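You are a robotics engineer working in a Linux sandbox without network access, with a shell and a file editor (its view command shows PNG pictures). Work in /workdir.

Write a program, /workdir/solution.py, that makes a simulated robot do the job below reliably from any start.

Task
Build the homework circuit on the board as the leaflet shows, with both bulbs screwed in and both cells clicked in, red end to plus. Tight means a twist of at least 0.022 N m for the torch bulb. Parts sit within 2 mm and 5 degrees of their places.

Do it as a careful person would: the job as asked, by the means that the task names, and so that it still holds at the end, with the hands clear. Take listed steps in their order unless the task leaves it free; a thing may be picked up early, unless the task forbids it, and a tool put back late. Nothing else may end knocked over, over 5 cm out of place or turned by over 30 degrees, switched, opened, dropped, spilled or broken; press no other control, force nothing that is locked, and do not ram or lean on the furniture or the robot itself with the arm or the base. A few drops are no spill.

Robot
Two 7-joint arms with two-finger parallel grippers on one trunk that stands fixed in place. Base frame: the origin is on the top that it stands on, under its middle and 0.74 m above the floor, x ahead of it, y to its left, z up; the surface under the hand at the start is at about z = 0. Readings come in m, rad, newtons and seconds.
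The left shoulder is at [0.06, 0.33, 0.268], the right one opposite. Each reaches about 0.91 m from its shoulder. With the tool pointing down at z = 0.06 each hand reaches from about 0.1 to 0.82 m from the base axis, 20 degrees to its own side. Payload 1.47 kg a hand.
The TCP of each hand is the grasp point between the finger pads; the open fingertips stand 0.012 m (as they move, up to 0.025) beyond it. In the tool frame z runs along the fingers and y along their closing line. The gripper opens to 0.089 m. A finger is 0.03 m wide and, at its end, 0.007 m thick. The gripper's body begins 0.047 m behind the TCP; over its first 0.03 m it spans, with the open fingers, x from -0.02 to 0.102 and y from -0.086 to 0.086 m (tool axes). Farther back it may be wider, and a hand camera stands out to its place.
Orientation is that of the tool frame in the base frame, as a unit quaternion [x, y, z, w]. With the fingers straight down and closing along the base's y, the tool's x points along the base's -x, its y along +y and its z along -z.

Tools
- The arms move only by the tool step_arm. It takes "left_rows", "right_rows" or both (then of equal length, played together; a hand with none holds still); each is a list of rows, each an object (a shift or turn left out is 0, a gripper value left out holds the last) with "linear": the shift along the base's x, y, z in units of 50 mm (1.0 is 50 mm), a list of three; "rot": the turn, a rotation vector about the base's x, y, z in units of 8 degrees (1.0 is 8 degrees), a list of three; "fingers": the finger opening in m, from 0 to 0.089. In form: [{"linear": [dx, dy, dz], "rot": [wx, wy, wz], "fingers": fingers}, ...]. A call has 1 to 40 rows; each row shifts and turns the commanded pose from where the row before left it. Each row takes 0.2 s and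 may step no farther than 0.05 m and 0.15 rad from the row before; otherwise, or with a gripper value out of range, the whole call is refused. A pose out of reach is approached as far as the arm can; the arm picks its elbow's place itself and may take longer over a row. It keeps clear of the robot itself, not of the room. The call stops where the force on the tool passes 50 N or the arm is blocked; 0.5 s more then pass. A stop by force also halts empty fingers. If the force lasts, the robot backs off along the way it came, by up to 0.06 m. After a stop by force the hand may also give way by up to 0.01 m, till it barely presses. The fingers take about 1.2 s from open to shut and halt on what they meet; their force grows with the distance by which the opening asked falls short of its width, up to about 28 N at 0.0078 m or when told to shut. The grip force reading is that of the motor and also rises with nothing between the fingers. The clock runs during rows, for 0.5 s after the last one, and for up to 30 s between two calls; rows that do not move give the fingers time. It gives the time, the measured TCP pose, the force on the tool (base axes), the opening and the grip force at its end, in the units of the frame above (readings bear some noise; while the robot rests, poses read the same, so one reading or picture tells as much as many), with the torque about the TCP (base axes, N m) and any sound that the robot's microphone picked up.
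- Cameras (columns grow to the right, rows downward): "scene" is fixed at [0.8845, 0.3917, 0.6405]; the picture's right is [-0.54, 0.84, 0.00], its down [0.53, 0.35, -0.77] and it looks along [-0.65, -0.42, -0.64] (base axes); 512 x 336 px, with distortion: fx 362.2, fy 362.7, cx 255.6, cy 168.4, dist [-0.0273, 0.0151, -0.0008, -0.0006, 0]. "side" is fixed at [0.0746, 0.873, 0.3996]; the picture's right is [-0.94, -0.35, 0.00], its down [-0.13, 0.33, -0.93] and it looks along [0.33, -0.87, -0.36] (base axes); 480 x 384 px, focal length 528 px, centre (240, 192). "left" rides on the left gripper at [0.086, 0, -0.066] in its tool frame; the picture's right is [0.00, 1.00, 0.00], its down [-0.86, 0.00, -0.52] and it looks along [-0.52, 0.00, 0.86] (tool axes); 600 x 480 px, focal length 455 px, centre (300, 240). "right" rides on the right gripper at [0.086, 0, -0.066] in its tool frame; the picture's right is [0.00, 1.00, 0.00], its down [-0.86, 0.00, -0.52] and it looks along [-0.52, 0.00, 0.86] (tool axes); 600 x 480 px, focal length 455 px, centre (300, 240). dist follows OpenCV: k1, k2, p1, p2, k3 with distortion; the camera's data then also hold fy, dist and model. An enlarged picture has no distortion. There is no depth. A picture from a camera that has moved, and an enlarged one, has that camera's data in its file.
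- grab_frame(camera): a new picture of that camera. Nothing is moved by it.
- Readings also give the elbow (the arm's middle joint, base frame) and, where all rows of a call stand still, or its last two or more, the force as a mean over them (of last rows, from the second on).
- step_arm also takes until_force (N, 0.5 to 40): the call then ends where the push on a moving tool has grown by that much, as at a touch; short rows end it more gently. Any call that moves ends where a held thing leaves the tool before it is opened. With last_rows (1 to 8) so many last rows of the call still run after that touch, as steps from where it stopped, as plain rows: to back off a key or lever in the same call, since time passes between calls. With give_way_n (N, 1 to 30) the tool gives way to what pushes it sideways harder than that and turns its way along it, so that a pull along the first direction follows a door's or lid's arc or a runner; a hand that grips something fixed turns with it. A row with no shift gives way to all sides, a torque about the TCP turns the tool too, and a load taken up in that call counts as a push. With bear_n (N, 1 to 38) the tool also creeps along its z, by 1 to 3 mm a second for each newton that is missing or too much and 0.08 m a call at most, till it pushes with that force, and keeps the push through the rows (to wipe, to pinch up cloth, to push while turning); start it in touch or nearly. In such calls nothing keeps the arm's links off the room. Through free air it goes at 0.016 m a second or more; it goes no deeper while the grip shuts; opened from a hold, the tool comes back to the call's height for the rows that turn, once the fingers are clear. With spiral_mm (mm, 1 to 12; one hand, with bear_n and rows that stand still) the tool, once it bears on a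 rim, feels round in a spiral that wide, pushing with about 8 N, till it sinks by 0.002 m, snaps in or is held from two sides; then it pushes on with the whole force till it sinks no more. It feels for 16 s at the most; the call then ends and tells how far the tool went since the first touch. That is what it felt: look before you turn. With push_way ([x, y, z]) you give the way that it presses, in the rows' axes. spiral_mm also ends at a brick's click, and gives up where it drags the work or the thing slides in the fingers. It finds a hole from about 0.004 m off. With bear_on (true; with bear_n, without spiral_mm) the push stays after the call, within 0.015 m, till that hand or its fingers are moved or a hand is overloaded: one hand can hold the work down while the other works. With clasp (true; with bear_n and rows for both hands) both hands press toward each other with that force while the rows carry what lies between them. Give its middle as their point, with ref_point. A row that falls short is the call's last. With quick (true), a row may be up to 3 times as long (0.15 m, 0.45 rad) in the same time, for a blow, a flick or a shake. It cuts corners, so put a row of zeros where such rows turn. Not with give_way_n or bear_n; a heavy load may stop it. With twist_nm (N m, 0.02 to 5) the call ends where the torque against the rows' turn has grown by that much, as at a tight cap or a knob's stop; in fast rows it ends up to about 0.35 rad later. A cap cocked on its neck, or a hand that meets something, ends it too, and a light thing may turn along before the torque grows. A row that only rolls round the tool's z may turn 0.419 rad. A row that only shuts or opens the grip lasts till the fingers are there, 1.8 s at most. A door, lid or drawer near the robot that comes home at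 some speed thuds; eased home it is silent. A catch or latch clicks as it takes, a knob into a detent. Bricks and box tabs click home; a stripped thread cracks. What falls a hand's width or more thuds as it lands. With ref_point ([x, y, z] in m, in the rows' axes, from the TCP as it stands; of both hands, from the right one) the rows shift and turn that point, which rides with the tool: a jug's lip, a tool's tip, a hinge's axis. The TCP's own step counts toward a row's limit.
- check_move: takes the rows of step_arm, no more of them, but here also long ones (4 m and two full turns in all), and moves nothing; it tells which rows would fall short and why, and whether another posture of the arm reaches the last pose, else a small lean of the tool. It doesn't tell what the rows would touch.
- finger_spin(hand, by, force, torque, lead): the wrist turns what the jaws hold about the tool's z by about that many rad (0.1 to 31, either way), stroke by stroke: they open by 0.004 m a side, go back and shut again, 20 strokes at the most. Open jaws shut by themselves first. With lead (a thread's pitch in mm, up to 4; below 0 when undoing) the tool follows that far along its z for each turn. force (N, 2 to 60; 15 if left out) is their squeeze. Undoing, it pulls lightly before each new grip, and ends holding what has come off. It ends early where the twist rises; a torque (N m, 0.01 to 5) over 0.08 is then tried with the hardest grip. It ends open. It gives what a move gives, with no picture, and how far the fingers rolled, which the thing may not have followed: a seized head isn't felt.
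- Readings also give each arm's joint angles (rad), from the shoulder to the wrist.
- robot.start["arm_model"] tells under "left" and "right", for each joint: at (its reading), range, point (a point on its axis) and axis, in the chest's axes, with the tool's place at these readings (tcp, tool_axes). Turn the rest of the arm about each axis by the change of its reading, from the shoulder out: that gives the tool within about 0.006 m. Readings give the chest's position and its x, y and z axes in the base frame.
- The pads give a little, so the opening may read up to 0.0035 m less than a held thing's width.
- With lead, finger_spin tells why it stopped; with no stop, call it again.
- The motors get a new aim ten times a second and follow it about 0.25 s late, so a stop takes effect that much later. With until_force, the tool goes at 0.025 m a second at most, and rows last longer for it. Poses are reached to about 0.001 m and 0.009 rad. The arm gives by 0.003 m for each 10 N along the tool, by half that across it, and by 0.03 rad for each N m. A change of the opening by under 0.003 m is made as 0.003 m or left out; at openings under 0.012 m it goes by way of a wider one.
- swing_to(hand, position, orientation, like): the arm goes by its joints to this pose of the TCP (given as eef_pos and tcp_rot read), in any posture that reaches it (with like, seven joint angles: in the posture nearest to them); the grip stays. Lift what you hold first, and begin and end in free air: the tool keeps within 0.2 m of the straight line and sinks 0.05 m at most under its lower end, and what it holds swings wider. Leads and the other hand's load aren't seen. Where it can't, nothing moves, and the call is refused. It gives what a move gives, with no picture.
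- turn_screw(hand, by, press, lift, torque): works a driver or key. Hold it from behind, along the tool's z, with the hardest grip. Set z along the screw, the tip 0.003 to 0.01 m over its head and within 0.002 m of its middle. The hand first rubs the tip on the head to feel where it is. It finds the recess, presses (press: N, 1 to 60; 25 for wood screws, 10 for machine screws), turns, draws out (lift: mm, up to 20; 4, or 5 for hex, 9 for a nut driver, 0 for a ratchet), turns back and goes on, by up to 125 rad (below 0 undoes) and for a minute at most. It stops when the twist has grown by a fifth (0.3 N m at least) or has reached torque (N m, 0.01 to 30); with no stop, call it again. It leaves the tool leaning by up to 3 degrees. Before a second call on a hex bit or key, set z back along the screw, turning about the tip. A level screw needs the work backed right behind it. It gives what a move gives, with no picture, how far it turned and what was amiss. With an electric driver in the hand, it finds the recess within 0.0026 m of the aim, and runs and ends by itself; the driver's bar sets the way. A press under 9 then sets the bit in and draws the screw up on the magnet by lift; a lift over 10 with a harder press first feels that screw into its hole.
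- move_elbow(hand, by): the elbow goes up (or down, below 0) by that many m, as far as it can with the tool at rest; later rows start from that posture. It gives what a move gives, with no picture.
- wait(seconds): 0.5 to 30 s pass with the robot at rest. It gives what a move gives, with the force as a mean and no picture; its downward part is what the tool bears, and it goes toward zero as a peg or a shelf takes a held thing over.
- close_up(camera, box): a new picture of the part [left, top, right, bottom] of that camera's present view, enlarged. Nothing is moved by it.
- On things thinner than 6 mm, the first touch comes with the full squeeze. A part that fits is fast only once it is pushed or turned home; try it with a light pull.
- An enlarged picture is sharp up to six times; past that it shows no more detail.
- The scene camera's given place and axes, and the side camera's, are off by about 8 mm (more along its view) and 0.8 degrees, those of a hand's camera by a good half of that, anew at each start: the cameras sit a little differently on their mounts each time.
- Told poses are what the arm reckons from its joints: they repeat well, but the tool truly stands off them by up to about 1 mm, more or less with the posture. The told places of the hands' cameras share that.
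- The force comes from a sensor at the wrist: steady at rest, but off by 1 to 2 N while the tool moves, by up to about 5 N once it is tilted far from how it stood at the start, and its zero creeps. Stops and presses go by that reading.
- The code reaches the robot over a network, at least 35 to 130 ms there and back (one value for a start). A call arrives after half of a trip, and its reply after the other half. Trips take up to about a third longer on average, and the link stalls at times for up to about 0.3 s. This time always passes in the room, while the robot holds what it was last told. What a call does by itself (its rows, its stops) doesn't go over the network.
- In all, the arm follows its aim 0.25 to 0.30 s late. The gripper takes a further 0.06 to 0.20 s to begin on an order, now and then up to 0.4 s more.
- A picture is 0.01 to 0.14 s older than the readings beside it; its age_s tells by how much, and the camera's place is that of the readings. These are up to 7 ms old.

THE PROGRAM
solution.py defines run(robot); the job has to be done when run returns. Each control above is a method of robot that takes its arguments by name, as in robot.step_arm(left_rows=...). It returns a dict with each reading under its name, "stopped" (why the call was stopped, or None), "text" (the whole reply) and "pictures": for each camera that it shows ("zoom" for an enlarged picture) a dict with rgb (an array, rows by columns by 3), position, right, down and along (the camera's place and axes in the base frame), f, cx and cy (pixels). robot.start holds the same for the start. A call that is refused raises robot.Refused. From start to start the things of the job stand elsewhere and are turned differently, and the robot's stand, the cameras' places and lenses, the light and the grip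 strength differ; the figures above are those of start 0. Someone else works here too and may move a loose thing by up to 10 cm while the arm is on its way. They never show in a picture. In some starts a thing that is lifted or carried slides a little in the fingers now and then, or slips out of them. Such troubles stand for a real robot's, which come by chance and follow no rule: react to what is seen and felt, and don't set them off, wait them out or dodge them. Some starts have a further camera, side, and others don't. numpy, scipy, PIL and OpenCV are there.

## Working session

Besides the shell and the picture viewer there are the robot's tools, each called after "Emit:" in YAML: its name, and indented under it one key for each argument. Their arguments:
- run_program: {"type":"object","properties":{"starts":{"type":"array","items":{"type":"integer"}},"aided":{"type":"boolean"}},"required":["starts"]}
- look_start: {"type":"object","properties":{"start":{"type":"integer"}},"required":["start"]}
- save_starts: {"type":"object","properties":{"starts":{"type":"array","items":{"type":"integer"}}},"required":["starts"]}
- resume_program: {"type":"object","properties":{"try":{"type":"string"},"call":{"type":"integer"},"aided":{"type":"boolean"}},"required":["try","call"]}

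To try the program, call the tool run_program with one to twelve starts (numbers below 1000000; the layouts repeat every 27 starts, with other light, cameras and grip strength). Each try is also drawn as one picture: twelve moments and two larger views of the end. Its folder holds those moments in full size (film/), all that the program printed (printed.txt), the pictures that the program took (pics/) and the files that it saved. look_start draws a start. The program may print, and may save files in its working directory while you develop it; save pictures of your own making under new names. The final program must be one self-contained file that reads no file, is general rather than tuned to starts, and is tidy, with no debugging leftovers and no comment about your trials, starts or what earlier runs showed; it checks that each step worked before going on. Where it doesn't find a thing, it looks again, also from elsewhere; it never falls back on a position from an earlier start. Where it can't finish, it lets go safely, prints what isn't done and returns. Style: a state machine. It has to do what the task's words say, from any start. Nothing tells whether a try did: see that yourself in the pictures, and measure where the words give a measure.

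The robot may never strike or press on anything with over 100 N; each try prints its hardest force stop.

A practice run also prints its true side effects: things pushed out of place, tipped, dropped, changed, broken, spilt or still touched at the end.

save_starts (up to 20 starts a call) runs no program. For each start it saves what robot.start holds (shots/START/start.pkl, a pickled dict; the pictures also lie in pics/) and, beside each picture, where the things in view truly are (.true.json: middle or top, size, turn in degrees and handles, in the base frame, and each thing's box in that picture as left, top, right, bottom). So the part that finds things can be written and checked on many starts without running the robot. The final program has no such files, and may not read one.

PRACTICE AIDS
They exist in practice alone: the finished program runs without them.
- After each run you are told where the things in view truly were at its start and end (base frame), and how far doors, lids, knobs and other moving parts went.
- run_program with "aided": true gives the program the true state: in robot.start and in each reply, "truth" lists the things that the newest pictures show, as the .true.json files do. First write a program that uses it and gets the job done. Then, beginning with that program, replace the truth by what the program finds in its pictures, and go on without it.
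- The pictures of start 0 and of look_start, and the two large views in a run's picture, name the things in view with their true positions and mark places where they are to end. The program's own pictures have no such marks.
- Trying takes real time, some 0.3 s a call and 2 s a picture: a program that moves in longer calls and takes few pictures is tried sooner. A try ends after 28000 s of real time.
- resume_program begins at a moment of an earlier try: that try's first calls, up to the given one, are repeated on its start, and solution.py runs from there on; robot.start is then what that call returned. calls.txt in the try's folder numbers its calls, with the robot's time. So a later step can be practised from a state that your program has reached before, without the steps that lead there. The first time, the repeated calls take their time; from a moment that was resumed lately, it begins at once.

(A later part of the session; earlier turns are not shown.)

```bash
cd /workdir && cat src/k_job.py
```

```text
# ---------------------------------------------------------------------------------------------------------------------
# The job
# ---------------------------------------------------------------------------------------------------------------------

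START_HEIGHT = 0.36
ABOVE_SEAT = 0.015
TOUCH = 4.0
CELL_PUSHES = (20.0, 40.0)
BULB_TWIST = 0.06
BULB_PITCH_MM = 1.8
MOST_SETBACKS = 14
RAISED_SPREAD = np.array([0.004, 0.004, 0.0005, 0.002, 0.01, 0.15])


def load_balls(kind, hold):
    """Balls that cover a held part, in the tool frame."""
    span = extent(kind)
    radius = span.half[1:].max()
    centres = [(x, 0, 0) for x in np.linspace(-1, 1, 5) * (span.half[0] - 0.7 * radius)]
    return np.insert(apply(hold @ span.pose, centres), 3, radius, axis=1)


class Job:
    """A state machine: each state is a method that returns the next state, or raises Trouble to get to recover."""

    def __init__(self, robot):
        self.room = Room()
        self.arms = [Arm(robot, hand, self.room) for hand in ("left", "right")]
        self.scout = Scout(robot, self.room)
        self.planner = Planner(self.room)
        self.slots = circuit()
        self.slot = self.move = self.hold = self.seat = self.last_seen = None
        self.surveyed = False
        self.setbacks = self.misses = self.inspections = 0

    def run(self):
        state = self.get_bearings
        while state:
            try:
                state = state()
            except Trouble as trouble:
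                print(f"{state.__name__}: {trouble}")
                self.setbacks += 1
                state = self.recover if self.setbacks < 2 * MOST_SETBACKS else None
        for slot in self.slots:
            if not slot.done:
                print(f"not done: {slot}")

    @property
    def arm(self):
        return self.room.busy

    def loose(self):
        placed = [slot.part for slot in self.slots]
        return [part for part in self.room.parts if part not in placed]

    def lose(self, part):
        """Forgets where a part is, and begins the search for it there."""
        if part in self.room.parts:
            self.room.parts.remove(part)
        if self.slot.part is part:
            self.slot.part = None
        self.last_seen = part.pose[:3, 3] * (1, 1, 0)
        self.setbacks += 1
        return self.search

    def holds(self):
        return self.arm.gap > self.move.grip.width(self.move.part) - 0.004

    def let_go(self, pose):
        arm, part = self.arm, self.move.part
        arm.set_fingers(self.move.grip.opening(part))
        part.pose, self.hold, arm.load = pose, None, NO_LOAD
        self.room.parts.append(part)
        arm.lift(HOVER)

    def above_seat(self):
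        return (self.arm.tool @ self.hold)[2, 3] - self.seat[2, 3]

    def is_home(self, slot, views):
        height = self.scout.height_in(slot, views)
        return height is not None and height < 0.0025

    def hover_over(self, place, gap, yaws):
        """Takes the fingers straight above a place on the slot's part, and gives the tool pose at that place."""
        found = self.planner.from_above(place, gap, yaws, self.slot.part)
        if found is None:
            raise Trouble(f"no hand gets to {self.slot} from above")
        arm, stance = found
        arm.set_fingers(gap)
        with self.planner.attempt(stance.tool):
            arm.travel(stance.hover)
        return stance.tool

    # States: finding out what is where

    def get_bearings(self):
        for arm in self.arms:
            aside = 0.08 * np.sign(arm.chain.shoulder[1]) * (self.setbacks > 0)
            if not arm.line(shift(y=aside, z=max(START_HEIGHT - arm.tool[2, 3], 0)) @ arm.aim, stride=0.03):
                raise Trouble(f"the {arm.hand} arm did not rise")
            arm.rest = arm.posture
        board = self.scout.rough_board()
        if board is None:
            raise Trouble("no camera shows the board")
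        self.room.expect(board)
        for arm in self.arms:
            arm.find_rest()
        return self.survey

    def survey(self):
        views = self.scout.calibrate_from_afar() + self.scout.sweep(0)
        self.room.carve(views)
        self.scout.calibrate_closely()
        self.scout.complete(views, 1, fallen=False)
        self.room.expect(self.room.board)
        self.room.carve(views)
        self.surveyed, self.setbacks = True, 0
        return self.choose

    def search(self):
        slot, views = self.slot, self.scout.circle(self.last_seen)
        if slot.part is None and slot.kind in self.scout.missing() and self.scout.height_in(slot, views) is not None:
            slot.part = Part(slot.kind, shift(z=slot.entry) @ self.room.board @ slot.pose)
            self.room.parts.append(slot.part)
        if not self.scout.complete(views, 0, fallen=True):
            print(f"not found: {', '.join(self.scout.missing())}")
            self.setbacks += 4
        return self.choose

    def choose(self):
        waiting = [slot for slot in self.slots if not slot.done]
        if self.setbacks >= MOST_SETBACKS:
            return self.finish
        if not waiting:
            return self.inspect
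        for self.slot in (slot for slot in waiting if slot.step == waiting[0].step):
            if self.slot.part:
                return self.fasten()
            self.move = self.planner.plan([part for part in self.loose() if part.kind == self.slot.kind], self.slot)
            if self.move:
                return self.approach
        return self.make_room

    def make_room(self):
        """Takes a neighbour away from a part that no hand gets at, or else looks at that part afresh."""
        print(f"there is no way yet to fill {self.slot}")
        self.setbacks += 1
        wanted = [part for part in self.loose() if part.kind == self.slot.kind]
        for part, other in itertools.product(wanted, self.loose()):
            if other is not part and np.linalg.norm((other.pose - part.pose)[:3, 3]) < 0.07:
                slot = next(slot for slot in self.slots if slot.kind == other.kind and not slot.part)
                self.move = self.planner.by_way_of_table(other, slot, self.planner.easiest_picks(other))[0]
                if self.move:
                    return self.approach
        if wanted:
            return self.lose(wanted[0])
        self.last_seen = self.room.board[:3, 3]
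        return self.search

    # States: moving a part

    def approach(self):
        arm, part, grip = self.move.arm, self.move.part, self.move.grip
        arm.set_fingers(grip.opening(part))
        with self.planner.attempt(self.move.pick.tool):
            arm.travel(self.move.pick.hover)
        spread = RAISED_SPREAD if flat_on_table(part.kind, part.pose) is None else flat_spread(part.pose)
        pose = self.scout.part_in(arm.look(), part, part.pose, spread)
        if pose is None:
            print(f"the {part.kind} is not where it was")
            return self.lose(part)
        part.pose = pose
        if self.planner.stance(arm, grip.tool(part), grip.opening(part), (part,)) is None:
            raise Trouble(f"there is no room for the fingers at the {part.kind}")
        return self.grasp

    def grasp(self):
        arm, part, grip = self.arm, self.move.part, self.move.grip
        tool = grip.tool(part)
        down = arm.line(shift(z=HOVER) @ tool, stride=0.005) and arm.lower(tool, TOUCH)
        if down:
            arm.set_fingers(grip.width(part) - (0.006 if part.kind == "bulb" else 0.012))
        if not (down and self.holds() and arm.gap < grip.width(part) + 0.001):
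            print(f"the fingers did not get hold of the {part.kind}")
            self.planner.failures.append(tool)
            arm.set_fingers(grip.opening(part))
            arm.rise()
            return self.lose(part)
        self.hold = inverse(tool) @ part.pose
        self.hold[[0, 2], 3] = (inverse(arm.look().tool) @ part.pose)[[0, 2], 3]
        self.room.parts.remove(part)
        arm.load, self.misses = load_balls(part.kind, self.hold), 0
        if not (arm.lift(HOVER) and self.holds()):
            raise Trouble(f"the {part.kind} did not come up: {arm.reply['stopped']}")
        return self.carry

    def carry(self):
        self.arm.travel(self.move.place.hover)
        if not self.holds():
            raise Trouble(f"the {self.move.part.kind} has left the fingers")
        return self.align if self.move.slot else self.lay_down

    def lay_down(self):
        arm, part = self.arm, self.move.part
        tool = self.move.goal @ inverse(self.hold)
        if arm.lower(shift(z=0.01) @ tool, TOUCH):
            arm.lower(shift(z=-0.004) @ tool, TOUCH, stride=0.001)
        if not self.holds() or arm.tool[2, 3] > tool[2, 3] + 0.012:
            raise Trouble(f"the {part.kind} did not get down to the table")
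        self.let_go(self.move.goal)
        self.setbacks += 1
        return self.choose

    def align(self):
        arm, kind, gripped = self.arm, self.move.part.kind, self.hold
        on_board = inverse(self.room.board) @ self.move.goal
        for height in (ABOVE_SEAT + 0.005, ABOVE_SEAT):
            view = arm.look()
            self.hold = hold_in(view, kind, gripped)
            fit = self.scout.board_in(view, [Part(kind, view.tool @ self.hold)])
            self.seat = (fit.pose if fit else self.room.board) @ on_board
            goal = shift(z=height + self.slot.entry) @ self.seat @ inverse(self.hold)
            if not arm.lower(goal if height > ABOVE_SEAT else goal @ inverse(view.tool) @ arm.aim, TOUCH):
                raise Trouble(f"the {kind} did not get above its place: {arm.reply['stopped']}")
        return self.insert

    def insert(self):
        arm, part, slot = self.arm, self.move.part, self.slot
        arm.lower(shift(z=-ABOVE_SEAT - 0.003) @ arm.aim, TOUCH, stride=0.001)
        if self.holds() and self.above_seat() > slot.entry + 0.002:
            arm.step([{}] * 3, bear_n=6, spiral_mm=3 + 3 * self.misses, push_way=[0, 0, -1])
            arm.aim = arm.tool
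        if not self.holds() or self.above_seat() > slot.entry + 0.002:
            raise Trouble(f"the {part.kind} did not go into its place")
        slot.part = part
        self.let_go(shift(z=slot.entry) @ self.move.goal)
        return self.fasten()

    # States: making a part fast and checking it

    def fasten(self):
        return {"cell": self.press, "bulb": self.screw}.get(self.slot.kind, self.check)

    def press(self):
        cell, seat = self.slot.part, self.room.board @ self.slot.pose
        tool = self.hover_over(seat[:3, 3] + (0, 0, CELL_RADIUS), 0.0, heading(seat) + np.array([0, np.pi]))
        arm = self.arm
        if arm.lower(shift(z=self.slot.entry + 0.005) @ tool, TOUCH):
            for push in CELL_PUSHES:
                arm.lower(shift(z=-0.016) @ tool, push, stride=0.001)
                if "snap" in arm.reply["text"]:
                    break
        height = (arm.tool - tool)[2, 3]
        arm.lift(HOVER - height)
        arm.set_fingers(0.03)
        if abs(height) > self.slot.entry / 2:
            print("the cell did not click in")
            return self.lose(cell)
        cell.pose = seat
        return self.check

    def screw(self):
        bulb, seat = self.slot.part, self.room.board @ self.slot.pose
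        tool = self.hover_over(bulb.pose[:3, 3] - (0, 0, 0.004), 2 * (GLASS_RADIUS + FINGER_ROOM),
                               np.arange(0, 360, 20) * DEG)
        arm = self.arm
        if not arm.lower(tool, TOUCH):
            print("the fingers did not get round the bulb")
            arm.rise()
            return self.lose(bulb)
        stopped = None
        for _ in range(2):
            stopped = stopped or arm.call("finger_spin", hand=arm.hand, by=16, force=20, torque=BULB_TWIST,
                                          lead=BULB_PITCH_MM)
        arm.aim = arm.tool
        arm.lift(HOVER)
        if "twist" not in (stopped or ""):
            print(f"the bulb did not get tight: {stopped}")
            return self.lose(bulb)
        bulb.pose = seat
        return self.check

    def check(self):
        slot = self.slot
        if self.is_home(slot, [self.arm.look()]) or self.is_home(slot, self.scout.circle(slot.part.pose[:3, 3])):
            slot.done, self.setbacks = True, 0
            return self.choose
        print(f"{slot} does not sit right")
        return self.lose(slot.part)

    def inspect(self):
        """Looks the whole circuit over, and takes up again what is no longer in its place."""
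        self.inspections += 1
        views = self.scout.circle(self.room.board[:3, 3])
        for slot in self.slots:
            slot.done = self.is_home(slot, views)
        return self.finish if self.inspections > 2 or all(slot.done for slot in self.slots) else self.choose

    # States: mishaps and the end

    def recover(self):
        if not self.surveyed:
            self.room.busy = None
            return self.get_bearings if self.setbacks < 4 else None
        if self.hold is None:
            if self.arm:
                self.arm.rise()
            return self.choose
        arm, part = self.arm, self.move.part
        if not self.holds():
            part.pose, self.hold, arm.load = arm.tool @ self.hold, None, NO_LOAD
            arm.rise()
            return self.lose(part)
        arm.lift(0.03 * (arm.tool[2, 3] < AMONG_PARTS))
        self.misses += 1
        return self.carry if self.misses < 2 else self.put_aside if self.misses < 6 else self.let_down

    def put_aside(self):
        """Takes a held part to a free spot, or else back to where it came from, to be gripped anew."""
        move = self.move
        self.planner.failures.append(move.place.tool)
        back = Move(move.arm, move.part, move.grip, move.pick, move.part.pose, move.pick)
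        self.move = self.planner.by_way_of_table(move.part, self.slot, [(move.arm, move.grip, move.pick)])[0] or back
        return self.carry

    def let_down(self):
        """Sets a held part down below the hand, when it can be taken nowhere else."""
        self.arm.lower(shift(z=-self.arm.tool[2, 3]) @ self.arm.aim, TOUCH, stride=0.01)
        self.let_go(self.arm.tool @ self.hold)
        return self.lose(self.move.part)

    def finish(self):
        for arm in self.arms:
            arm.park()


def run(robot):
    Job(robot).run()
```

```bash
cd /workdir && cat src/d_views.py src/e_fit.py src/f_find.py
```

```text
# ---------------------------------------------------------------------------------------------------------------------
# Pictures and the board in them
# ---------------------------------------------------------------------------------------------------------------------


@dataclass
class Camera:
    """What is learnt about a camera: how it sits off its told place, and the gains that balance its colours."""
    offset: np.ndarray = field(default_factory=lambda: np.eye(4))
    gains: np.ndarray = field(default_factory=lambda: np.ones(3, np.float32))


class View:
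    def __init__(self, picture, camera, gap=None):
        self.rgb = np.asarray(picture["rgb"], np.uint8)
        self.told = frame(picture["position"], np.array([picture["right"], picture["down"], picture["along"]]).T)
        self.told[:3, :3] = Rotation.from_matrix(self.told[:3, :3]).as_matrix()
        self.lens = np.array([[picture["f"], 0, picture["cx"] - 0.5], [0, picture["f"], picture["cy"] - 0.5], [0, 0, 1]])
        self.size = np.array(self.rgb.shape[1::-1])
        self.camera, self.gap = camera, gap

    @property
    def pose(self):
        return self.told @ self.camera.offset

    @property
    def eye(self):
        return self.pose[:3, 3]

    @property
    def tool(self):
        return self.told @ inverse(CAMERA_MOUNT)

    def fingers(self):
        return [] if self.gap is None else [box.moved(self.tool) for box in finger_boxes(self.gap)]

    def colours(self):
        return self.rgb * self.camera.gains

    def project(self, points, pose=None):
        pose = self.pose if pose is None else pose
        rays = (points - pose[:3, 3]) @ pose[:3, :3] @ self.lens.T
        return rays[..., :2] / np.maximum(rays[..., 2:], 1e-4)

    def pixels(self, length, pose):
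        """How many pixels a length spans at a thing's distance."""
        return length * self.lens[0, 0] / np.linalg.norm(pose[:3, 3] - self.eye)

    def shows(self, pixels, border=0):
        return ((pixels >= border) & (pixels <= self.size - 1 - border)).all(-1)

    def at(self, pixels):
        """The colours at those of the pixels that lie in the picture."""
        columns, rows = np.round(pixels[self.shows(pixels)]).astype(int).T
        return self.rgb[rows, columns].astype(np.float32)

    def on_level(self, pixels, height):
        """The points at this height that the pixels show."""
        rays = np.insert(np.asarray(pixels, float), 2, 1, axis=-1) @ inverse(self.lens).T @ self.pose[:3, :3].T
        return self.eye + rays * (height - self.eye[2]) / np.minimum(rays[..., 2:], -1e-6)

    def plan(self, image, origin, step, shape, height, blank=0):
        """The image laid onto a level grid whose rows run along x and whose columns run along y."""
        grid = np.array([[0, step, origin[0]], [step, 0, origin[1]], [0, 0, height], [0, 0, 1]])
        warp = self.lens @ (inverse(self.pose) @ grid)[:3]
        flat = cv2.warpPerspective(image, warp, tuple(shape[::-1]), flags=cv2.INTER_LINEAR | cv2.WARP_INVERSE_MAP,
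                                   borderValue=blank)
        flat[np.add.outer(np.arange(shape[0]) * warp[2, 1], np.arange(shape[1]) * warp[2, 0]) < -warp[2, 2]] = blank
        return flat


def board_template(step, yaw):
    """The board as its blue light shows it, on a grid like that of View.plan."""
    fine = step / 3
    image = np.full((3 * (2 * int(0.175 / step) + 1),) * 2, 0.15, np.float32)

    def paint(box, value):
        corners = box.moved(turn(z=yaw)).corners()[:, 1::-1] / fine + (len(image) - 1) / 2
        cv2.fillConvexPoly(image, cv2.convexHull(np.round(corners).astype(np.int32)), value)

    paint(Box(np.eye(4), np.append(BOARD_HALF, 0)), 1.0)
    for node, way in STRIPS:
        across = np.cross((0, 0, 1), way) * STRIP_WIDTH / 2
        paint(Box.between(node - across, node + way * STRIP_LENGTH + across), 0.2)
    for box in CRADLE_BOXES:
        paint(box, 0.0)
    return cv2.resize(image, None, fx=1 / 3, fy=1 / 3, interpolation=cv2.INTER_AREA)


def find_board(view, near=None):
    """The board's rough pose in a view and how well it matches, searched everywhere or near a known pose."""
    if near is None:
        step, origin, span, yaws = 0.004, np.array([-0.15, -1.0]), (1.1, 2.0), np.arange(-180, 180, 4) * DEG
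    else:
        step, origin, span, yaws = 0.002, near[:2, 3] - 0.24, (0.48, 0.48), heading(near) + np.arange(-6, 7) * DEG
    flat = view.plan(view.rgb[..., 2].astype(np.float32), origin, step, (np.array(span) / step).astype(int), BOARD_TOP)

    def detail(image):
        return image - cv2.GaussianBlur(image, None, 0.012 / step)

    flat, best = detail(flat), (None, -1.0)
    flat[::2, ::2] += 0.5
    for yaw in yaws:
        template = detail(board_template(step, yaw))
        _, score, _, corner = cv2.minMaxLoc(cv2.matchTemplate(flat, template, cv2.TM_CCOEFF_NORMED))
        if score > best[1]:
            x, y = origin + (np.array(corner[::-1]) + len(template) // 2) * step
            best = (shift(x, y, BOARD_TOP) @ turn(z=yaw), score)
    return best


# ---------------------------------------------------------------------------------------------------------------------
# Fitting shapes to the edges in pictures
# ---------------------------------------------------------------------------------------------------------------------

EDGE_STEP = 0.5


@dataclass
class Edges:
    """Points of a model, and the lines in a view on which they were found."""
    view: View
    points: np.ndarray
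    normals: np.ndarray
    lines: np.ndarray
    sought: int

    def misses(self, pose, camera=None):
        return (self.view.project(apply(pose, self.points), camera) * self.normals).sum(-1) - self.lines


def seek_edges(view, pose, points, tangents, inward, reach, strength, hiders=()):
    """Looks across the model's edges, as far as the reach, for the strongest step in the picture."""
    places = apply(pose, points)
    pixels = view.project(places)
    along = unit(view.project(apply(pose, points + 1e-4 * tangents)) - pixels)
    normals = along[:, ::-1] * (1, -1)
    normals *= np.where(((view.project(apply(pose, inward)) - pixels) * normals).sum(-1) > 0, -1, 1)[:, None]
    radius = int(max(2.0, view.pixels(reach, pose)) / EDGE_STEP) + 8
    seen = view.shows(pixels, 5)
    for box in [*view.fingers(), *hiders]:
        seen &= ~box.hides(places, view.eye)
    points, pixels, normals = points[seen], pixels[seen], normals[seen]
    if not seen.any():
        return Edges(view, points, normals, np.zeros(0), 0)
    offsets = np.arange(-radius, radius + 1) * EDGE_STEP
    across = (pixels[:, None] + offsets[:, None] * normals[:, None]).astype(np.float32)
    aside = (normals[:, None, ::-1] * (1, -1)).astype(np.float32)
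    profile = sum(cv2.remap(view.rgb, across + k * aside, None, cv2.INTER_LINEAR, borderMode=cv2.BORDER_REPLICATE)
                  .astype(np.float32) for k in (-1, 0, 1)) / 3 * view.camera.gains
    steps = strength(profile) * np.exp(-0.7 * (offsets / (radius * EDGE_STEP)) ** 2)
    peak = steps[:, 7:-7].argmax(1) + 7
    before, best, after = (steps[np.arange(len(peak)), peak + k] for k in (-1, 0, 1))
    found = (best > 1) & (best >= np.maximum(before, after))
    offset = offsets[peak] + EDGE_STEP * 0.5 * (before - after) / np.minimum(before - 2 * best + after, -1e-6)
    return Edges(view, points[found], normals[found], ((pixels * normals).sum(-1) + offset)[found], len(points))


def slope(profile):
    return ndimage.gaussian_filter1d(profile, 1.5, axis=1, order=1) / EDGE_STEP


def solve(misses, start, spread, scale):
    """Robust least squares for unknowns that are expected within the spread about zero."""
    unknowns = np.array(start, float)
    for _ in range(5):
        miss = misses(unknowns)
        if not len(miss):
            break
        slopes = np.stack([(misses(unknowns + step) - miss) / 1e-6 for step in np.eye(len(unknowns)) * 1e-6], 1)
        weights = min(1.0, 100 / len(miss)) / (1 + (miss / scale) ** 2) ** 2
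        firmness = 1 / np.asarray(spread) ** 2
        unknowns -= np.linalg.solve((slopes.T * weights) @ slopes + np.diag(firmness),
                                    (slopes.T * weights) @ miss + firmness * unknowns)
    return unknowns


@dataclass
class Fit:
    pose: np.ndarray
    edges: list

    def hits(self):
        return np.array([(abs(edges.misses(self.pose)) < max(1.5, edges.view.pixels(0.0004, self.pose))).sum()
                         for edges in self.edges])

    def shares(self):
        return self.hits() / np.maximum([edges.sought for edges in self.edges], 20)

    @property
    def share(self):
        """How much of what should be in sight was found where it should be."""
        return self.hits().sum() / max(sum(edges.sought for edges in self.edges), 20)


def settle(seek, views, pose, spread, reaches):
    """Moves a pose, within the spread along and about its own axes, till the model lies on the views' edges."""
    unknowns, found = np.zeros(6), []
    for reach in reaches:
        found = [seek(view, pose @ nudge(unknowns), reach) for view in views]
        pixels = max(view.pixels(reach, pose) for view in views)

        def misses(trial):
            moved = pose @ nudge(trial)
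            return np.concatenate([edges.misses(moved) for edges in found])

        unknowns = solve(misses, unknowns, spread, max(pixels, 1.5))
    return Fit(pose @ nudge(unknowns), found)


def strip_edges():
    """Points on the strips' long edges, with the edge's direction and a point inside."""
    return np.array([(node + along * way + side * STRIP_WIDTH / 2 * np.cross((0, 0, 1), way), way, node + along * way)
                     for node, way in STRIPS for along in np.linspace(0.007, 0.014, 4) for side in (-1, 1)])


STRIP_EDGES = np.swapaxes(strip_edges(), 0, 1)


def fit_board(view, pose, spread, reaches, hiders=()):
    hiders = [*hiders, *(box.moved(pose) for box in CRADLE_BOXES)]

    def brass_to_board(profile):
        return slope(profile[..., 2]) / (0.04 * profile[..., 2].max(1, keepdims=True) + 2)

    def seek(view, pose, reach):
        return seek_edges(view, pose, *STRIP_EDGES, reach, brass_to_board, hiders)

    return settle(seek, [view], pose, spread, reaches)


def sight_board(view, rough):
    """The board's fit in a far view, where it may show well off the rough pose, or None."""
    pose, score = find_board(view, rough)
    fit = fit_board(view, pose, [0.005] * 3 + [0.02] * 3, (0.005, 0.003, 0.002))
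    return fit if score > 0.45 and fit.share > 0.6 else None


def calibrate(fits):
    """Finds the board's pose, and each camera's offset and colour balance, from fits of the board."""
    found = [fit.edges[0] for fit in fits]
    cameras = list({id(edges.view.camera): edges.view.camera for edges in found}.values())
    middle = shift(*np.median([fit.pose[:2, 3] for fit in fits], axis=0), BOARD_TOP) @ turn(z=heading(fits[0].pose))

    def misses(unknowns):
        for camera, six in zip(cameras, unknowns[3:].reshape(-1, 6)):
            camera.offset = nudge(six)
        board = middle @ shift(*unknowns[:2]) @ turn(z=unknowns[2])
        return np.concatenate([edges.misses(board) for edges in found])

    spread = [0.1] * 3 + ([0.02] * 3 + [0.05] * 3) * len(cameras)
    unknowns = np.zeros(len(spread))
    for scale in (50, 5, 2.5):
        unknowns = solve(misses, unknowns, spread, scale)
    if np.median(abs(misses(unknowns))) > 2.0:
        raise Trouble("the views of the board disagree")
    board = middle @ shift(*unknowns[:2]) @ turn(z=unknowns[2])
    bare = apply(board, [(x, y, 0) for x in (-0.035, 0.035) for y in (-0.07, 0, 0.07)])
    for camera in cameras:
        tints = np.concatenate([edges.view.at(edges.view.project(bare)) for edges in found if edges.view.camera is camera])
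        camera.gains = (1 / np.median(tints / tints[:, 1:2].clip(1), axis=0)).astype(np.float32)
    return board


# ---------------------------------------------------------------------------------------------------------------------
# Finding the parts
# ---------------------------------------------------------------------------------------------------------------------

# For each colour, the hues in degrees and the saturations at which it begins, is full, stays full and ends.
COLOURS = {
    "red": ((-35, -20, 9, 16), (0.35, 0.55, 1, 2)),
    "wood": ((8, 15, 30, 35), (0.3, 0.42, 0.84, 0.95)),
    "brass": ((22, 28, 40, 44), (0.35, 0.55, 1, 2)),
    "yellow": ((37, 42, 70, 85), (0.25, 0.45, 1, 2)),
    "green": ((70, 95, 160, 180), (0.2, 0.4, 1, 2)),
    "blue": ((185, 200, 245, 270), (0.2, 0.4, 1, 2)),
    "pale": ((-62, -61, 301, 302), (-1, 0, 0.35, 0.58)),
}

# How far a fit may move a part along and about its own axes.
FLAT_SPREAD = np.array([0.01, 0.01, 0.0001, 0.001, 0.001, 0.3])
FREE_SPREAD = np.array([0.01, 0.01, 0.01, 0.01, 0.1, 0.3])


def likeness(colours, name):
    """How much balanced colours are of the named one, from 0 to 1."""
    hue, saturation, value = cv2.split(cv2.cvtColor(colours, cv2.COLOR_RGB2HSV))
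    hues, saturations = COLOURS[name]
    return (np.interp((hue + 60) % 360 - 60, hues, (0, 1, 1, 0))
            * np.interp(saturation * value / (value + 6), saturations, (0, 1, 1, 0)))


def outline(solid, view, pose):
    """Points on a solid's outline in a view, with the outline's direction there."""
    pixels = view.project(apply(pose, solid.points))
    hull = cv2.convexHull(pixels.astype(np.float32), returnPoints=False)[:, 0]
    ahead = np.roll(hull, -1)
    lengths = np.linalg.norm(pixels[ahead] - pixels[hull], axis=1) + 1e-9
    count = int(np.linalg.norm(solid.box.half) / 0.0005) + 4
    marks = (np.arange(count) + 0.5) / count * lengths.sum()
    side = np.searchsorted(lengths.cumsum(), marks)
    sides = (solid.points[ahead] - solid.points[hull])[side]
    points = solid.points[ahead][side] - sides * ((lengths.cumsum()[side] - marks) / lengths[side])[:, None]
    return points, unit(sides), np.ptp(pixels, axis=0).max()


def fit_part(kind, views, pose, spread, reaches, hiders=()):
    def seek(view, pose, reach):
        found = []
        for solid in SOLIDS[kind]:
            def out_of_colour(profile):
                like = likeness(profile, solid.colour)
                step = np.linalg.norm(slope(profile), axis=-1) * 60 / (profile.max((1, 2))[:, None] + 40)
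                return step * np.roll(like, 4, 1) * (1 - (0.7 if solid.colour == "pale" else 0.95) * np.roll(like, -4, 1))

            points, tangents, size = outline(solid, view, pose)
            if size > 14 or kind in ("cell", "bulb") or not found:
                others = [other.box.moved(pose) for other in SOLIDS[kind] if other is not solid]
                found.append(seek_edges(view, pose, points, tangents, solid.box.pose[None, :3, 3], reach, out_of_colour,
                                        [*others, *hiders]))
        return Edges(view, *(np.concatenate([getattr(edges, name) for edges in found])
                             for name in ("points", "normals", "lines")), sum(edges.sought for edges in found))

    return settle(seek, views, pose, spread, reaches)


def masks(view, colour):
    """Where a colour shows. What is pale comes in two: bright like a bulb's glass, and grey like its thread."""
    mask = likeness(view.colours(), colour) > 0.5
    if colour != "pale":
        return [mask]
    value = view.rgb.max(-1) * mask
    brightest = np.maximum(cv2.dilate(value, np.ones((25, 25))), 100)
    return [value > 0.75 * brightest, (value > 0.25 * brightest) & (value < 0.75 * brightest)]


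def patches(view, colour, height):
    """The level poses of the patches of a colour that have about the size of a part or of a bulb's piece."""
    least, most = (60, 500) if colour == "pale" else (130, 2600)
    for mask in masks(view, colour):
        mask = cv2.morphologyEx(mask.astype(np.uint8), cv2.MORPH_OPEN, np.ones((3, 3)))
        mask = cv2.morphologyEx(mask, cv2.MORPH_CLOSE, np.ones((3, 3)))
        for contour in cv2.findContours(mask, cv2.RETR_LIST, cv2.CHAIN_APPROX_SIMPLE)[0]:
            if cv2.contourArea(contour, oriented=True) > -40:
                continue
            hull = view.on_level(cv2.convexHull(contour)[:, 0], height)[:, :2] * 1000
            moments = cv2.moments(hull.astype(np.float32))
            if least < moments["m00"] < most and np.ptp(hull, axis=0).max() < 1.7 * np.sqrt(most):
                yaw = 0.5 * np.arctan2(2 * moments["mu11"], moments["mu20"] - moments["mu02"])
                yield shift(*np.array([moments["m10"], moments["m01"]]) / moments["m00"] / 1000) @ turn(z=yaw)


def filled(kind, view, pose, hiders=()):
    """How far a part's body shows its colours where it is thought to be, from 0 to 1."""
    shares, values = [], []
    for solid in SOLIDS[kind][:2 if kind in ("cell", "bulb") else 1]:
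        middle = solid.box.pose[:3, 3]
        rim = outline(solid, view, pose)[0]
        points = apply(pose, np.concatenate([middle + share * (rim - middle) for share in (0.45, 0.75)]))
        for box in [*view.fingers(), *hiders, *(other.box.moved(pose) for other in SOLIDS[kind] if other is not solid)]:
            points = points[~box.hides(points, view.eye)]
        colours = view.at(view.project(points)) * view.camera.gains
        if len(colours) > 5:
            shares.append(likeness(colours[None], solid.colour).mean() / (0.85 if kind == "bulb" else 0.65))
            values.append(np.median(colours))
    if kind == "bulb" and len(values) == 2 and abs(pose[2, 0]) < 0.5:
        shares.append(np.interp(values[1] / (values[0] + 1), (0.85, 0.95), (1, 0)))
    return min(1.0, min(shares, default=0))


def sureness(kind, fit, hiders=()):
    """For each view of a fit, how well the part's outline and its colour show there."""
    return fit.shares() * [filled(kind, edges.view, fit.pose, hiders) for edges in fit.edges]


def best_guess(kind, view, patch, fallen):
    """The fit in one view of the way to lie that best explains a patch of the part's first colour, or None."""
    if kind == "bulb":
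        places = [turn(z=way) @ shift(back) for way in np.arange(0, 360, 30) * DEG for back in (0, -0.0145)]
    else:
        places = [turn(z=way) @ shift(0.007) for way in (0, np.pi)] if kind == "cell" else [np.eye(4)]
    guesses = [patch @ place @ lying for place in places for lying in lyings(kind)[:None if fallen else 1]]
    shown = np.array([filled(kind, view, guess) for guess in guesses])
    fits = [fit_part(kind, [view], guesses[index], flat_spread(guesses[index]), (0.008, 0.004, 0.0015))
            for index in (-shown).argsort()[:4] if shown[index] > max(0.3, shown.max() - 0.4)]
    return max(fits, key=lambda fit: sureness(kind, fit)[0], default=None)


def flat_spread(pose):
    return FLAT_SPREAD if abs(pose[2, 2]) > 0.7 else FLAT_SPREAD[[0, 2, 1, 3, 5, 4]]


def find_parts(kind, count, views, known, level, fallen, least):
    """So many parts of a kind that are not known yet and that two views show at least so surely; the surest first."""
    def taken(place, parts):
        return any(box.distance(place) < 0.004 for part in parts for box in part.boxes())

    found, certain = [], []
    for view, patch in ((view, patch) for view in views for patch in patches(view, SOLIDS[kind][0].colour, level + 0.008)):
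        if len(certain) == count:
            break
        if taken(patch[:3, 3] + (0, 0, level + 0.008), [*known, *certain]):
            continue
        seen = best_guess(kind, view, shift(z=level) @ patch, fallen)
        if seen is None or sureness(kind, seen)[0] < least - 0.2:
            continue
        showing = [other for other in views if other is view or other.shows(other.project(seen.pose[:3, 3]), 15)]
        fit = fit_part(kind, showing, seen.pose, FREE_SPREAD, (0.006, 0.004, 0.002, 0.002))
        best = np.sort(np.append(sureness(kind, fit), (0, 0)))[::-1][:3]
        if best[1] > least and 0.003 < fit.pose[2, 3] < 0.055 and not taken(fit.pose[:3, 3], [*known, *certain]):
            flat = flat_on_table(kind, fit.pose)
            found.append((best.mean(), Part(kind, fit.pose if flat is None else flat)))
            certain += [found[-1][1]] * int(best.mean() > 0.93)
    parts = []
    for _, part in sorted(found, key=lambda item: -item[0]):
        if not taken(part.pose[:3, 3], parts):
            parts.append(part)
    return parts[:count]
```

```bash
cd /workdir && cat tools/dev.py tools/debug_tail.py tools/lg.sh tools/show.py; ls; ls runs 2>/dev/null | tail -20; nproc
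```

```text
import glob, pickle, time, json, os, sys
_src=''.join(open(f).read() for f in sorted(glob.glob('/workdir/src/[a-y]_*.py')))
open('/tmp/_built.py','w').write(_src)
exec(compile(_src,'/tmp/_built.py','exec'))
np.set_printoptions(precision=3,suppress=True,linewidth=200)
def start_of(st): return pickle.load(open(f'/workdir/shots/{st}/start.pkl','rb'))
def sheet(ims,cols,path='/workdir/viz/a.png',scale=1):
    h=max(i.shape[0] for i in ims); w=max(i.shape[1] for i in ims); rows=-(-len(ims)//cols)
    out=np.zeros((rows*h,cols*w,3),np.uint8)
    for k,i in enumerate(ims):
        if i.ndim==2: i=np.dstack([i]*3)
        out[k//cols*h:k//cols*h+i.shape[0],k%cols*w:k%cols*w+i.shape[1]]=np.clip(i,0,255)
    if scale!=1: out=cv2.resize(out,None,fx=scale,fy=scale,interpolation=cv2.INTER_AREA if scale<1 else cv2.INTER_NEAREST)
    cv2.imwrite(path,out[:,:,::-1])
SURV=[f for f in sorted(glob.glob('/workdir/runs/01[2-9]_*/survey.pkl'))]
def load_survey(f,cal=True):
    d=pickle.load(open(f,'rb')); cams={'left':Camera(),'right':Camera()}
    d['views']=[View(r['pic'],cams[r['hand']],r['gap']) for r in d['rec']]; d['cams']=cams; d['name']=f.split('/')[-2]
    tr={}
    for r in d['rec']:
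        t=r['truth']
        for x in (t if isinstance(t,list) else t['things'] if t else []): tr[x['name'],tuple(x['centre'])]=x
    d['truth']=list(tr.values())
    if cal:
        c=f.replace('survey.pkl','cal.pkl')
        if os.path.exists(c) and cal!='redo':
            d['board'],o=pickle.load(open(c,'rb'))
            for h in cams: cams[h].offset,cams[h].gains=o[h]
        else:
            o=calibrate(d['views'],d['B']); d['board']=o[0] if isinstance(o,tuple) else o; d['found']=o
            pickle.dump((d['board'],{h:(cams[h].offset,cams[h].gains) for h in cams}),open(c,'wb'))
    return d
KIND={'blue link':'link','red switch block':'switch','green resistor block':'resistor','yellow bulb holder':'holder','red-tipped cell':'cell','torch bulb':'bulb'}
def truth_pose(t):
    k=KIND[t['name']]; c=np.array(t['centre'],float)
    if k in('cell','bulb'): return shift(*c)@turn(z=t['yaw']*DEG)
    return shift(c[0],c[1],c[2]-t['size'][2]/2+0.008)@turn(z=t['yaw']*DEG)
def draw_fit(fit,i=0,size=360,pad=0.25,pts=None):
    e=fit.edges[i]; v=e.view; p=v.project(apply(fit.pose,e.points if pts is None else pts))
    if not len(p): p=v.project(fit.pose[None,:3,3])+[[-30,-30],[30,30]]
    c=(p.min(0)+p.max(0))/2; r=np.ptp(p,axis=0).max()*(0.5+pad)+3; k=size/(2*r)
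    im=cv2.warpAffine(v.rgb,np.array([[k,0,-(c[0]-r)*k],[0,k,-(c[1]-r)*k]]),(size,size),flags=cv2.INTER_CUBIC)
    im=(255*(im/255)**0.7).astype(np.uint8)
    p=v.project(apply(fit.pose,e.points)); m=e.misses(fit.pose)
    for a,n,mm in zip(p,e.normals,m):
        A=((a-c+r)*k*16).astype(int); Bq=((a-n*mm-c+r)*k*16).astype(int)
        cv2.line(im,tuple(A),tuple(Bq),(255,0,255),1,cv2.LINE_AA,4); cv2.circle(im,tuple(A),16,(0,255,0) if abs(mm)<1.3 else (255,255,255),-1,cv2.LINE_AA,4)
    cv2.putText(im,'%.2f'%fit.share,(2,14),0,0.5,(255,255,0),1)
    return im
class FakeRobot:
    class Refused(Exception): pass
    def __init__(s,start): s.start=start
def draw_room(room,k=2):
    h=room.heights; im=cv2.applyColorMap(np.clip(h/0.3*235+20,0,255).astype(np.uint8),cv2.COLORMAP_TURBO)[:,:,::-1]*(h>0)[...,None]
    im[(room.to_wood==0)&(h==0)]=(110,90,70); im=cv2.resize(im,None,fx=k,fy=k,interpolation=cv2.INTER_NEAREST)
    px=lambda P:(((P[:,:2]-room.origin)/CELL_SIZE+.5)*k)[:,::-1].round().astype(np.int32)
    for b in room.board_boxes()+[b for p in room.parts for b in p.boxes()[:2]]: cv2.polylines(im,[cv2.convexHull(px(b.corners()))],True,(255,255,255),1)
    for c,r,t in room.columns(): cv2.circle(im,tuple(px(c[None])[0]),int(r/CELL_SIZE*k),(255,255,255),1)
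    return np.ascontiguousarray(im[::-1,::-1])
def room_of(f):
    d=load_survey(f); room=Room(); rb=FakeRobot(d['start']); arms=[Arm(rb,h,room) for h in ('left','right')]
    room.expect(d['board']); room.parts=[Part(*a) for a in pickle.load(open(f.replace('survey.pkl','parts.pkl'),'rb'))][:13]
    room.carve(d['views']); return d,room
def rec(run,n):
    d=pickle.load(open(f'/workdir/runs/{run}/rec/{n:04d}.pkl','rb')); h=d['cam']
    d['view']=View(d['pic'],Camera(*d['cams'][h]),d['gaps'][h]) if h in d['cams'] else View(d['pic'],Camera()); return d
def recs(run,*states):
    out=[]
    for f in sorted(glob.glob(f'/workdir/runs/{run}/rec/0*.pkl')):
        d=rec(run,int(f[-8:-4]))
        if not states or d['state'] in states: out.append(d)
    return out
def crop(view,centre,r,size=400,gamma=0.7):
    c=view.project(np.asarray(centre)); k=size/(2*r)
    im=cv2.warpAffine(view.rgb,np.array([[k,0,-(c[0]-r)*k],[0,k,-(c[1]-r)*k]]),(size,size),flags=cv2.INTER_CUBIC)
    return (255*(im/255)**gamma).astype(np.uint8),(lambda P:(view.project(P)-c+r)*k)
def room_at(run,n=None):
    r=pickle.load(open(f'/workdir/runs/{run}/rec/room.pkl','rb')); st=pickle.load(open(f'/workdir/runs/{run}/rec/start.pkl','rb'))
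    room=Room(); rb=FakeRobot(st); arms=[Arm(rb,h,room) for h in ('left','right')]
    room.expect(r['board']); room.origin=r['origin']; room.places=room.origin+np.moveaxis(np.mgrid[:275,:400],0,-1)*CELL_SIZE; room.heights=r['heights']; room.to_wood=r['to_wood']; room.measure()
    room.parts=[Part(*p) for p in (r['parts'] if n is None else rec(run,n)['parts'])]
    for a,q in zip(arms,r['rests']): a.rest=q; a.reply=dict(a.reply); a.reply[a.hand+'_joint angles']=q
    return room

def surveys(extra=()):
    """(name, views, truth) for all surveys at hand"""
    for f in SURV:
        if '013' in f:
            d=load_survey(f); yield d['name'],d['views'],d['truth']
    for run in extra:
        R=[r for r in recs(run,'survey')]; cams=recs(run,'approach')[0]['cams']; cams={h:Camera(*c) for h,c in cams.items()}
        V=[View(r['pic'],cams[r['cam']],r['gaps'][r['cam']]) for r in R]; tr={}
        for r in R:
            for x in r['truth'] or []: tr[x['name'],tuple(x['centre'])]=x
        yield run,[v for v in V if v.eye[2]>0.3],list(tr.values())


# ---- DEBUG ----
import pickle as _pk, time as _tm, os as _os
_KIND={'blue link':'link','red switch block':'switch','green resistor block':'resistor','yellow bulb holder':'holder','red-tipped cell':'cell','torch bulb':'bulb'}
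class _Spy:
    def __init__(s,robot):
        s.r=robot; s.start=robot.start; s.Refused=robot.Refused; s.n=0; s.job=None; s.state=''; s.log=open('log.txt','w',buffering=1); s.t0=_tm.time(); s.truth=None; s.pics=0
        _os.makedirs('rec',exist_ok=True); _pk.dump(dict(robot.start),open('rec/start.pkl','wb'))
    def say(s,*a): print(*a,file=s.log)
    def __getattr__(s,name):
        def f(**k):
            s.n+=1
            try: r=getattr(s.r,name)(**k)
            except s.Refused as e:
                s.say(s.n,name,'REFUSED',e,{a:np.round(b,3).tolist() for a,b in k.items() if a in('position','like')},'from',s.job.arm.posture.tolist(),'self',_selfroom(s.job.arm,k['like']) if 'like' in k else '')
                s.n-=1; raise
            j=s.job
            if name=='check_move': s.say(s.n,name,r['text'][:20],r['text'][-150:]); return r
            if name in('grab_frame','close_up'):
                s.truth=r.get('truth'); s.pics+=1
                m=j.move
                _pk.dump(dict(n=s.n,state=s.state,cam=k['camera'],pic=list(r['pictures'].values())[0],truth=s.truth,hold=j.hold,board=j.room.board,
                    cams={a.hand:(a.camera.offset,a.camera.gains) for a in j.arms},gaps={a.hand:a.gap for a in j.arms},tools={a.hand:a.tool for a in j.arms},aims={a.hand:a.aim for a in j.arms},postures={a.hand:a.posture for a in j.arms},
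                    parts=[(p.kind,p.pose) for p in j.room.parts],part=m and (m.part.kind,m.part.pose),goal=m and m.goal,grip=m and tuple(vars(m.grip).values())),open('rec/%04d.pkl'%s.n,'wb'))
                s.say(s.n,name,k['camera'])
            else:
                h=k.get('hand') or ('left' if 'left_rows' in k else 'right')
                o={a:b for a,b in k.items() if a not in('hand','position','orientation','like','left_rows','right_rows')}
                heard=[l for l in r['text'].split('\n') if l.startswith('heard') or 'since the first' in l or 'rolled' in l or 'strokes' in l]
                if name=='swing_to':
                    sr=_selfroom(j.arm,k['like']); dq=abs(r[h+'_joint angles']-np.array(k['like'])).max()
                    if min(sr)<0.018 or dq>0.1: s.say(s.n,'swing',h[0],np.round(k['position'],3),'self',sr,'dq %.2f'%dq)
                if name!='swing_to' or r['stopped'] or heard:
                    s.say(s.n,name,h[0],len(k.get(h+'_rows',())),o or '',np.round(r[h+'_eef_pos'],4).tolist(),'F',np.round(r[h+'_contact_force'],1).tolist(),'gap',r[h+'_finger_gap'],r[h+'_gripper_force'],r['stopped'] or '',*heard)
            return r
        return f
def _selfroom(arm,q):
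    c,r=arm.chain.balls(np.array([q]),hand_balls(arm.gap)); c=c[0]
    d=np.linalg.norm(c[LOWER_ARM,None]-c[UPPER_ARM],axis=-1)-r[LOWER_ARM,None]-r[UPPER_ARM]
    return [round(float(x),3) for x in (arm.room.fixed_clearance(c[8:],r[8:]).min(),d.min())]
def print(*a,**k):
    import builtins
    if 'file' not in k: _spy.say('>>',*a)
    builtins.print(*a,**k)
def _true(kind,near):
    t=_spy.truth
    c=[x for x in (t or []) if _KIND.get(x['name'])==kind]
    return min(c,key=lambda x:np.linalg.norm(np.array(x['centre'])-near),default=None)
def _wrap_state(name):
    g=getattr(Job,name)
    def f(self):
        _spy.state=name; m=self.move
        _spy.say('==',name,'t=%.0f'%(_tm.time()-_spy.t0),*([m.part.kind,m.arm.hand,m.grip,'slot' if m.slot else 'TABLE','cost %.1f'%m.cost,np.round(m.part.pose[:3,3],3),'->',np.round(m.goal[:3,3],3)] if name=='approach' else []))
        if name=='choose' and not _os.path.exists('rec/room.pkl'): _dump_room(self)
        return g(self)
    f.__name__=name; setattr(Job,name,f)
for _n in 'get_bearings survey choose approach search grasp carry lay_down align insert check screw recover finish inspect put_aside press make_room let_down'.split():
    if hasattr(Job,_n): _wrap_state(_n)
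_fp=fit_part
def fit_part(kind,views,pose,*a,**k):
    fit=_fp(kind,views,pose,*a,**k)
    if _spy.state not in('survey','search','inspect'):
        d=inverse(pose)@fit.pose; t=_true(kind,fit.pose[:3,3])
        _spy.say('   part',kind,'hits %d/%d sure %.2f'%(fit.hits()[0],fit.edges[0].sought,sureness(kind,fit,*a[2:3])[0]),'moved',np.round(d[:3,3]*1000,1),np.round(rotation_vector(d)/DEG,1),*(['err',np.round((fit.pose[:3,3]-t['centre']+(0,0,{'switch':.0055,'resistor':.0033,'holder':.005}.get(kind,0)))*1000,1),'yaw %.1f/%s'%(heading(fit.pose)/DEG,t['yaw'])] if t else []))
    return fit
_fb=fit_board
def fit_board(view,pose,*a,**k):
    fit=_fb(view,pose,*a,**k); d=inverse(pose)@fit.pose
    if _spy.state not in('inspect',): _spy.say('   board share %.2f n %d'%(fit.share,fit.edges[0].sought),'moved',np.round(d[:3,3]*1000,1),np.round(rotation_vector(d)/DEG,2))
    return fit
_cal=calibrate
def calibrate(fits):
    b=_cal(fits); _spy.say('   calibrated',np.round(b[:3,3],4),round(heading(b)/DEG,2),[(np.round(a.camera.offset[:3,3]*1000,1),np.round(rotation_vector(a.camera.offset)/DEG,2)) for a in _spy.job.arms],np.round([np.median(abs(f.edges[0].misses(b))) for f in fits],1)); return b
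def _dump_room(job): _pk.dump(dict(heights=job.room.heights,to_wood=job.room.to_wood,origin=job.room.origin,board=job.room.board,parts=[(p.kind,p.pose) for p in job.room.parts],rests=[a.rest for a in job.arms]),open('rec/room.pkl','wb'))
_hi=Scout.height_in
def _height_in(self,slot,views):
    h=_hi(self,slot,views); _spy.say('   height',slot.kind,h and round(h*1000,1)); return h
Scout.height_in=_height_in
def run(robot):
    global _spy
    _spy=_Spy(robot)
    if _RESUME:
        base='/workdir/runs/%s/rec/'%_RESUME[0]; ld=lambda f:_pk.load(open(base+f,'rb')); _spy.start=ld('start.pkl'); _pk.dump(_spy.start,open('rec/start.pkl','wb'))
    job=_spy.job=Job(_spy)
    if _RESUME:
        r=ld('room.pkl'); d=ld('%04d.pkl'%_RESUME[1]); room=job.room; room.expect(r['board']); room.heights=r['heights']; room.to_wood=r['to_wood']; room.measure()
        room.parts=[Part(*p) for p in d['parts']]; job.surveyed=True; _spy.n=_RESUME[2]
        for a,q in zip(job.arms,r['rests']):
            a.rest=q; a.reply=robot.start if a.hand+'_eef_pos' in robot.start else robot.wait(seconds=0.5); a.aim=a.tool; a.camera.offset,a.camera.gains=d['cams'][a.hand]
            if abs(a.posture-q).max()>0.1: room.busy=a
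        for sl in job.slots:
            for p in room.parts:
                if p.kind==sl.kind and np.linalg.norm(p.pose[:3,3]-(room.board@sl.pose)[:3,3])<0.006: sl.part=p; sl.done=True
        job.get_bearings=_START(job) if '_START' in globals() else job.choose
    try: job.run()
    finally:
        _dump_room(job)
    print('real %.0f s, %d calls, %d pictures'%(_tm.time()-_spy.t0,_spy.n,_spy.pics))
#!/bin/sh
# lg.sh run from to : short log
sed -n "${2:-1},${3:-9999}p" /workdir/runs/$1/log.txt | grep -v "^[0-9]* grab_frame\|step_arm . [12]  " | sed "s/step_arm //; s/'until_force'/uf/; s/; the commanded pose.*row's line[^h]*//; s/stopped in row/STOP/; s/(left hand): //; s/(right hand): //; s/the force on the tool changed by as much as was asked/force/; s/Grip(by_ends=/G(/; s/flipped=//; s/False/F/g; s/True/T/g" | cut -c1-${W:-200}
import sys; sys.path.insert(0,'/workdir/tools')
from dev import *
run=sys.argv[1]; ims=[]
for n in sys.argv[2:]:
    n=int(n)
    while not os.path.exists(f'/workdir/runs/{run}/rec/{n:04d}.pkl'): n+=1
    d=rec(run,n); im=(255*(d['view'].rgb/255)**0.8).astype(np.uint8); cv2.putText(im,'%d %s %s'%(n,d['state'],d['cam']),(2,16),0,0.6,(255,255,0),2); ims.append(im)
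sheet(ims,3 if len(ims)>4 else 2,scale=0.7 if len(ims)>4 else 0.85)
build.sh
pics
runs
shots
solution.py
src
start0
tools
viz
015_start0
015_start1
015_start4
015_start9
016_start9
017_start1
017_start10
017_start11
017_start12
017_start2
017_start3
017_start4
017_start5
017_start6
017_start7
017_start8
017_start9
018_start0
019_start1
020_start1
2
```

```bash
cd /workdir && grep -n "== approach\|>>" runs/017_start4/log.txt | sed "s/Grip(by_ends=/G(/; s/flipped=//; s/False/F/g; s/True/T/g" | cut -c1-170 | sed -n 10,80p
```

```text
383:== approach t=533 cell right G(F, F, lean=0, offset=0.006, shallow=F) slot cost 3.2 [ 0.574 -0.359  0.007] -> [ 0.385 -0.08   0.023]
430:== approach t=576 cell left G(T, T, lean=20, offset=0.0, shallow=F) TABLE cost 1.3 [ 0.24  -0.385  0.007] -> [ 0.24  -0.26   0.007]
450:== approach t=611 cell left G(F, F, lean=0, offset=0.0, shallow=F) slot cost 1.0 [ 0.24  -0.26   0.007] -> [ 0.385 -0.01   0.023]
493:== approach t=661 bulb left G(F, T, lean=0, offset=0.0, shallow=F) TABLE cost 0.6 [ 0.306 -0.257  0.007] -> [ 0.28  -0.26   0.007]
513:== approach t=688 bulb left G(F, T, lean=55, offset=0.0, shallow=F) slot cost 3.2 [ 0.28  -0.26   0.007] -> [ 0.315 -0.08   0.048]
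537:>> align: the bulb did not get above its place: None
547:>> align: the bulb did not get above its place: None
554:>> lay_down: the bulb did not get down to the table
561:>> lay_down: the bulb did not get down to the table
568:>> lay_down: the bulb did not get down to the table
575:>> lay_down: the bulb did not get down to the table
594:== approach t=800 bulb right G(T, T, lean=0, offset=-0.006, shallow=T) TABLE cost 2.2 [ 0.34  -0.344  0.012] -> [ 0.4   -0.26   0.007]
604:>> the fingers did not get hold of the bulb
619:== approach t=838 bulb right G(F, T, lean=-15, offset=0.0, shallow=F) TABLE cost 2.2 [ 0.28  -0.261  0.008] -> [ 0.4   -0.26   0.007]
639:== approach t=869 bulb left G(F, T, lean=50, offset=0.0, shallow=F) slot cost 2.1 [ 0.4   -0.26   0.007] -> [ 0.315 -0.08   0.048]
680:== approach t=969 bulb right G(T, F, lean=0, offset=0.006, shallow=T) TABLE cost 3.0 [ 0.342 -0.345  0.012] -> [ 0.4   -0.26   0.007]
691:>> the fingers did not get hold of the bulb
706:== approach t=1010 bulb right G(T, T, lean=0, offset=0.0, shallow=T) TABLE cost 3.2 [ 0.341 -0.347  0.012] -> [ 0.4   -0.26   0.007]
716:>> the fingers did not get hold of the bulb
731:== approach t=1040 bulb right G(T, F, lean=0, offset=-0.006, shallow=T) TABLE cost 3.8 [ 0.341 -0.348  0.012] -> [ 0.4   -0.26   0.007]
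741:>> the fingers did not get hold of the bulb
756:== approach t=1083 bulb right G(T, T, lean=0, offset=-0.011, shallow=T) TABLE cost 3.9 [ 0.341 -0.35   0.012] -> [0.32  0.1   0.007]
766:>> the fingers did not get hold of the bulb
781:== approach t=1122 bulb right G(T, F, lean=0, offset=0.006, shallow=T) TABLE cost 4.7 [ 0.341 -0.352  0.012] -> [0.32  0.1   0.007]
791:>> the fingers did not get hold of the bulb
806:== approach t=1163 bulb left G(F, T, lean=50, offset=0.0, shallow=F) slot cost 8.5 [ 0.34  -0.354  0.012] -> [ 0.245 -0.08   0.048]
868:>> real 1280 s, 764 calls, 137 pictures
```

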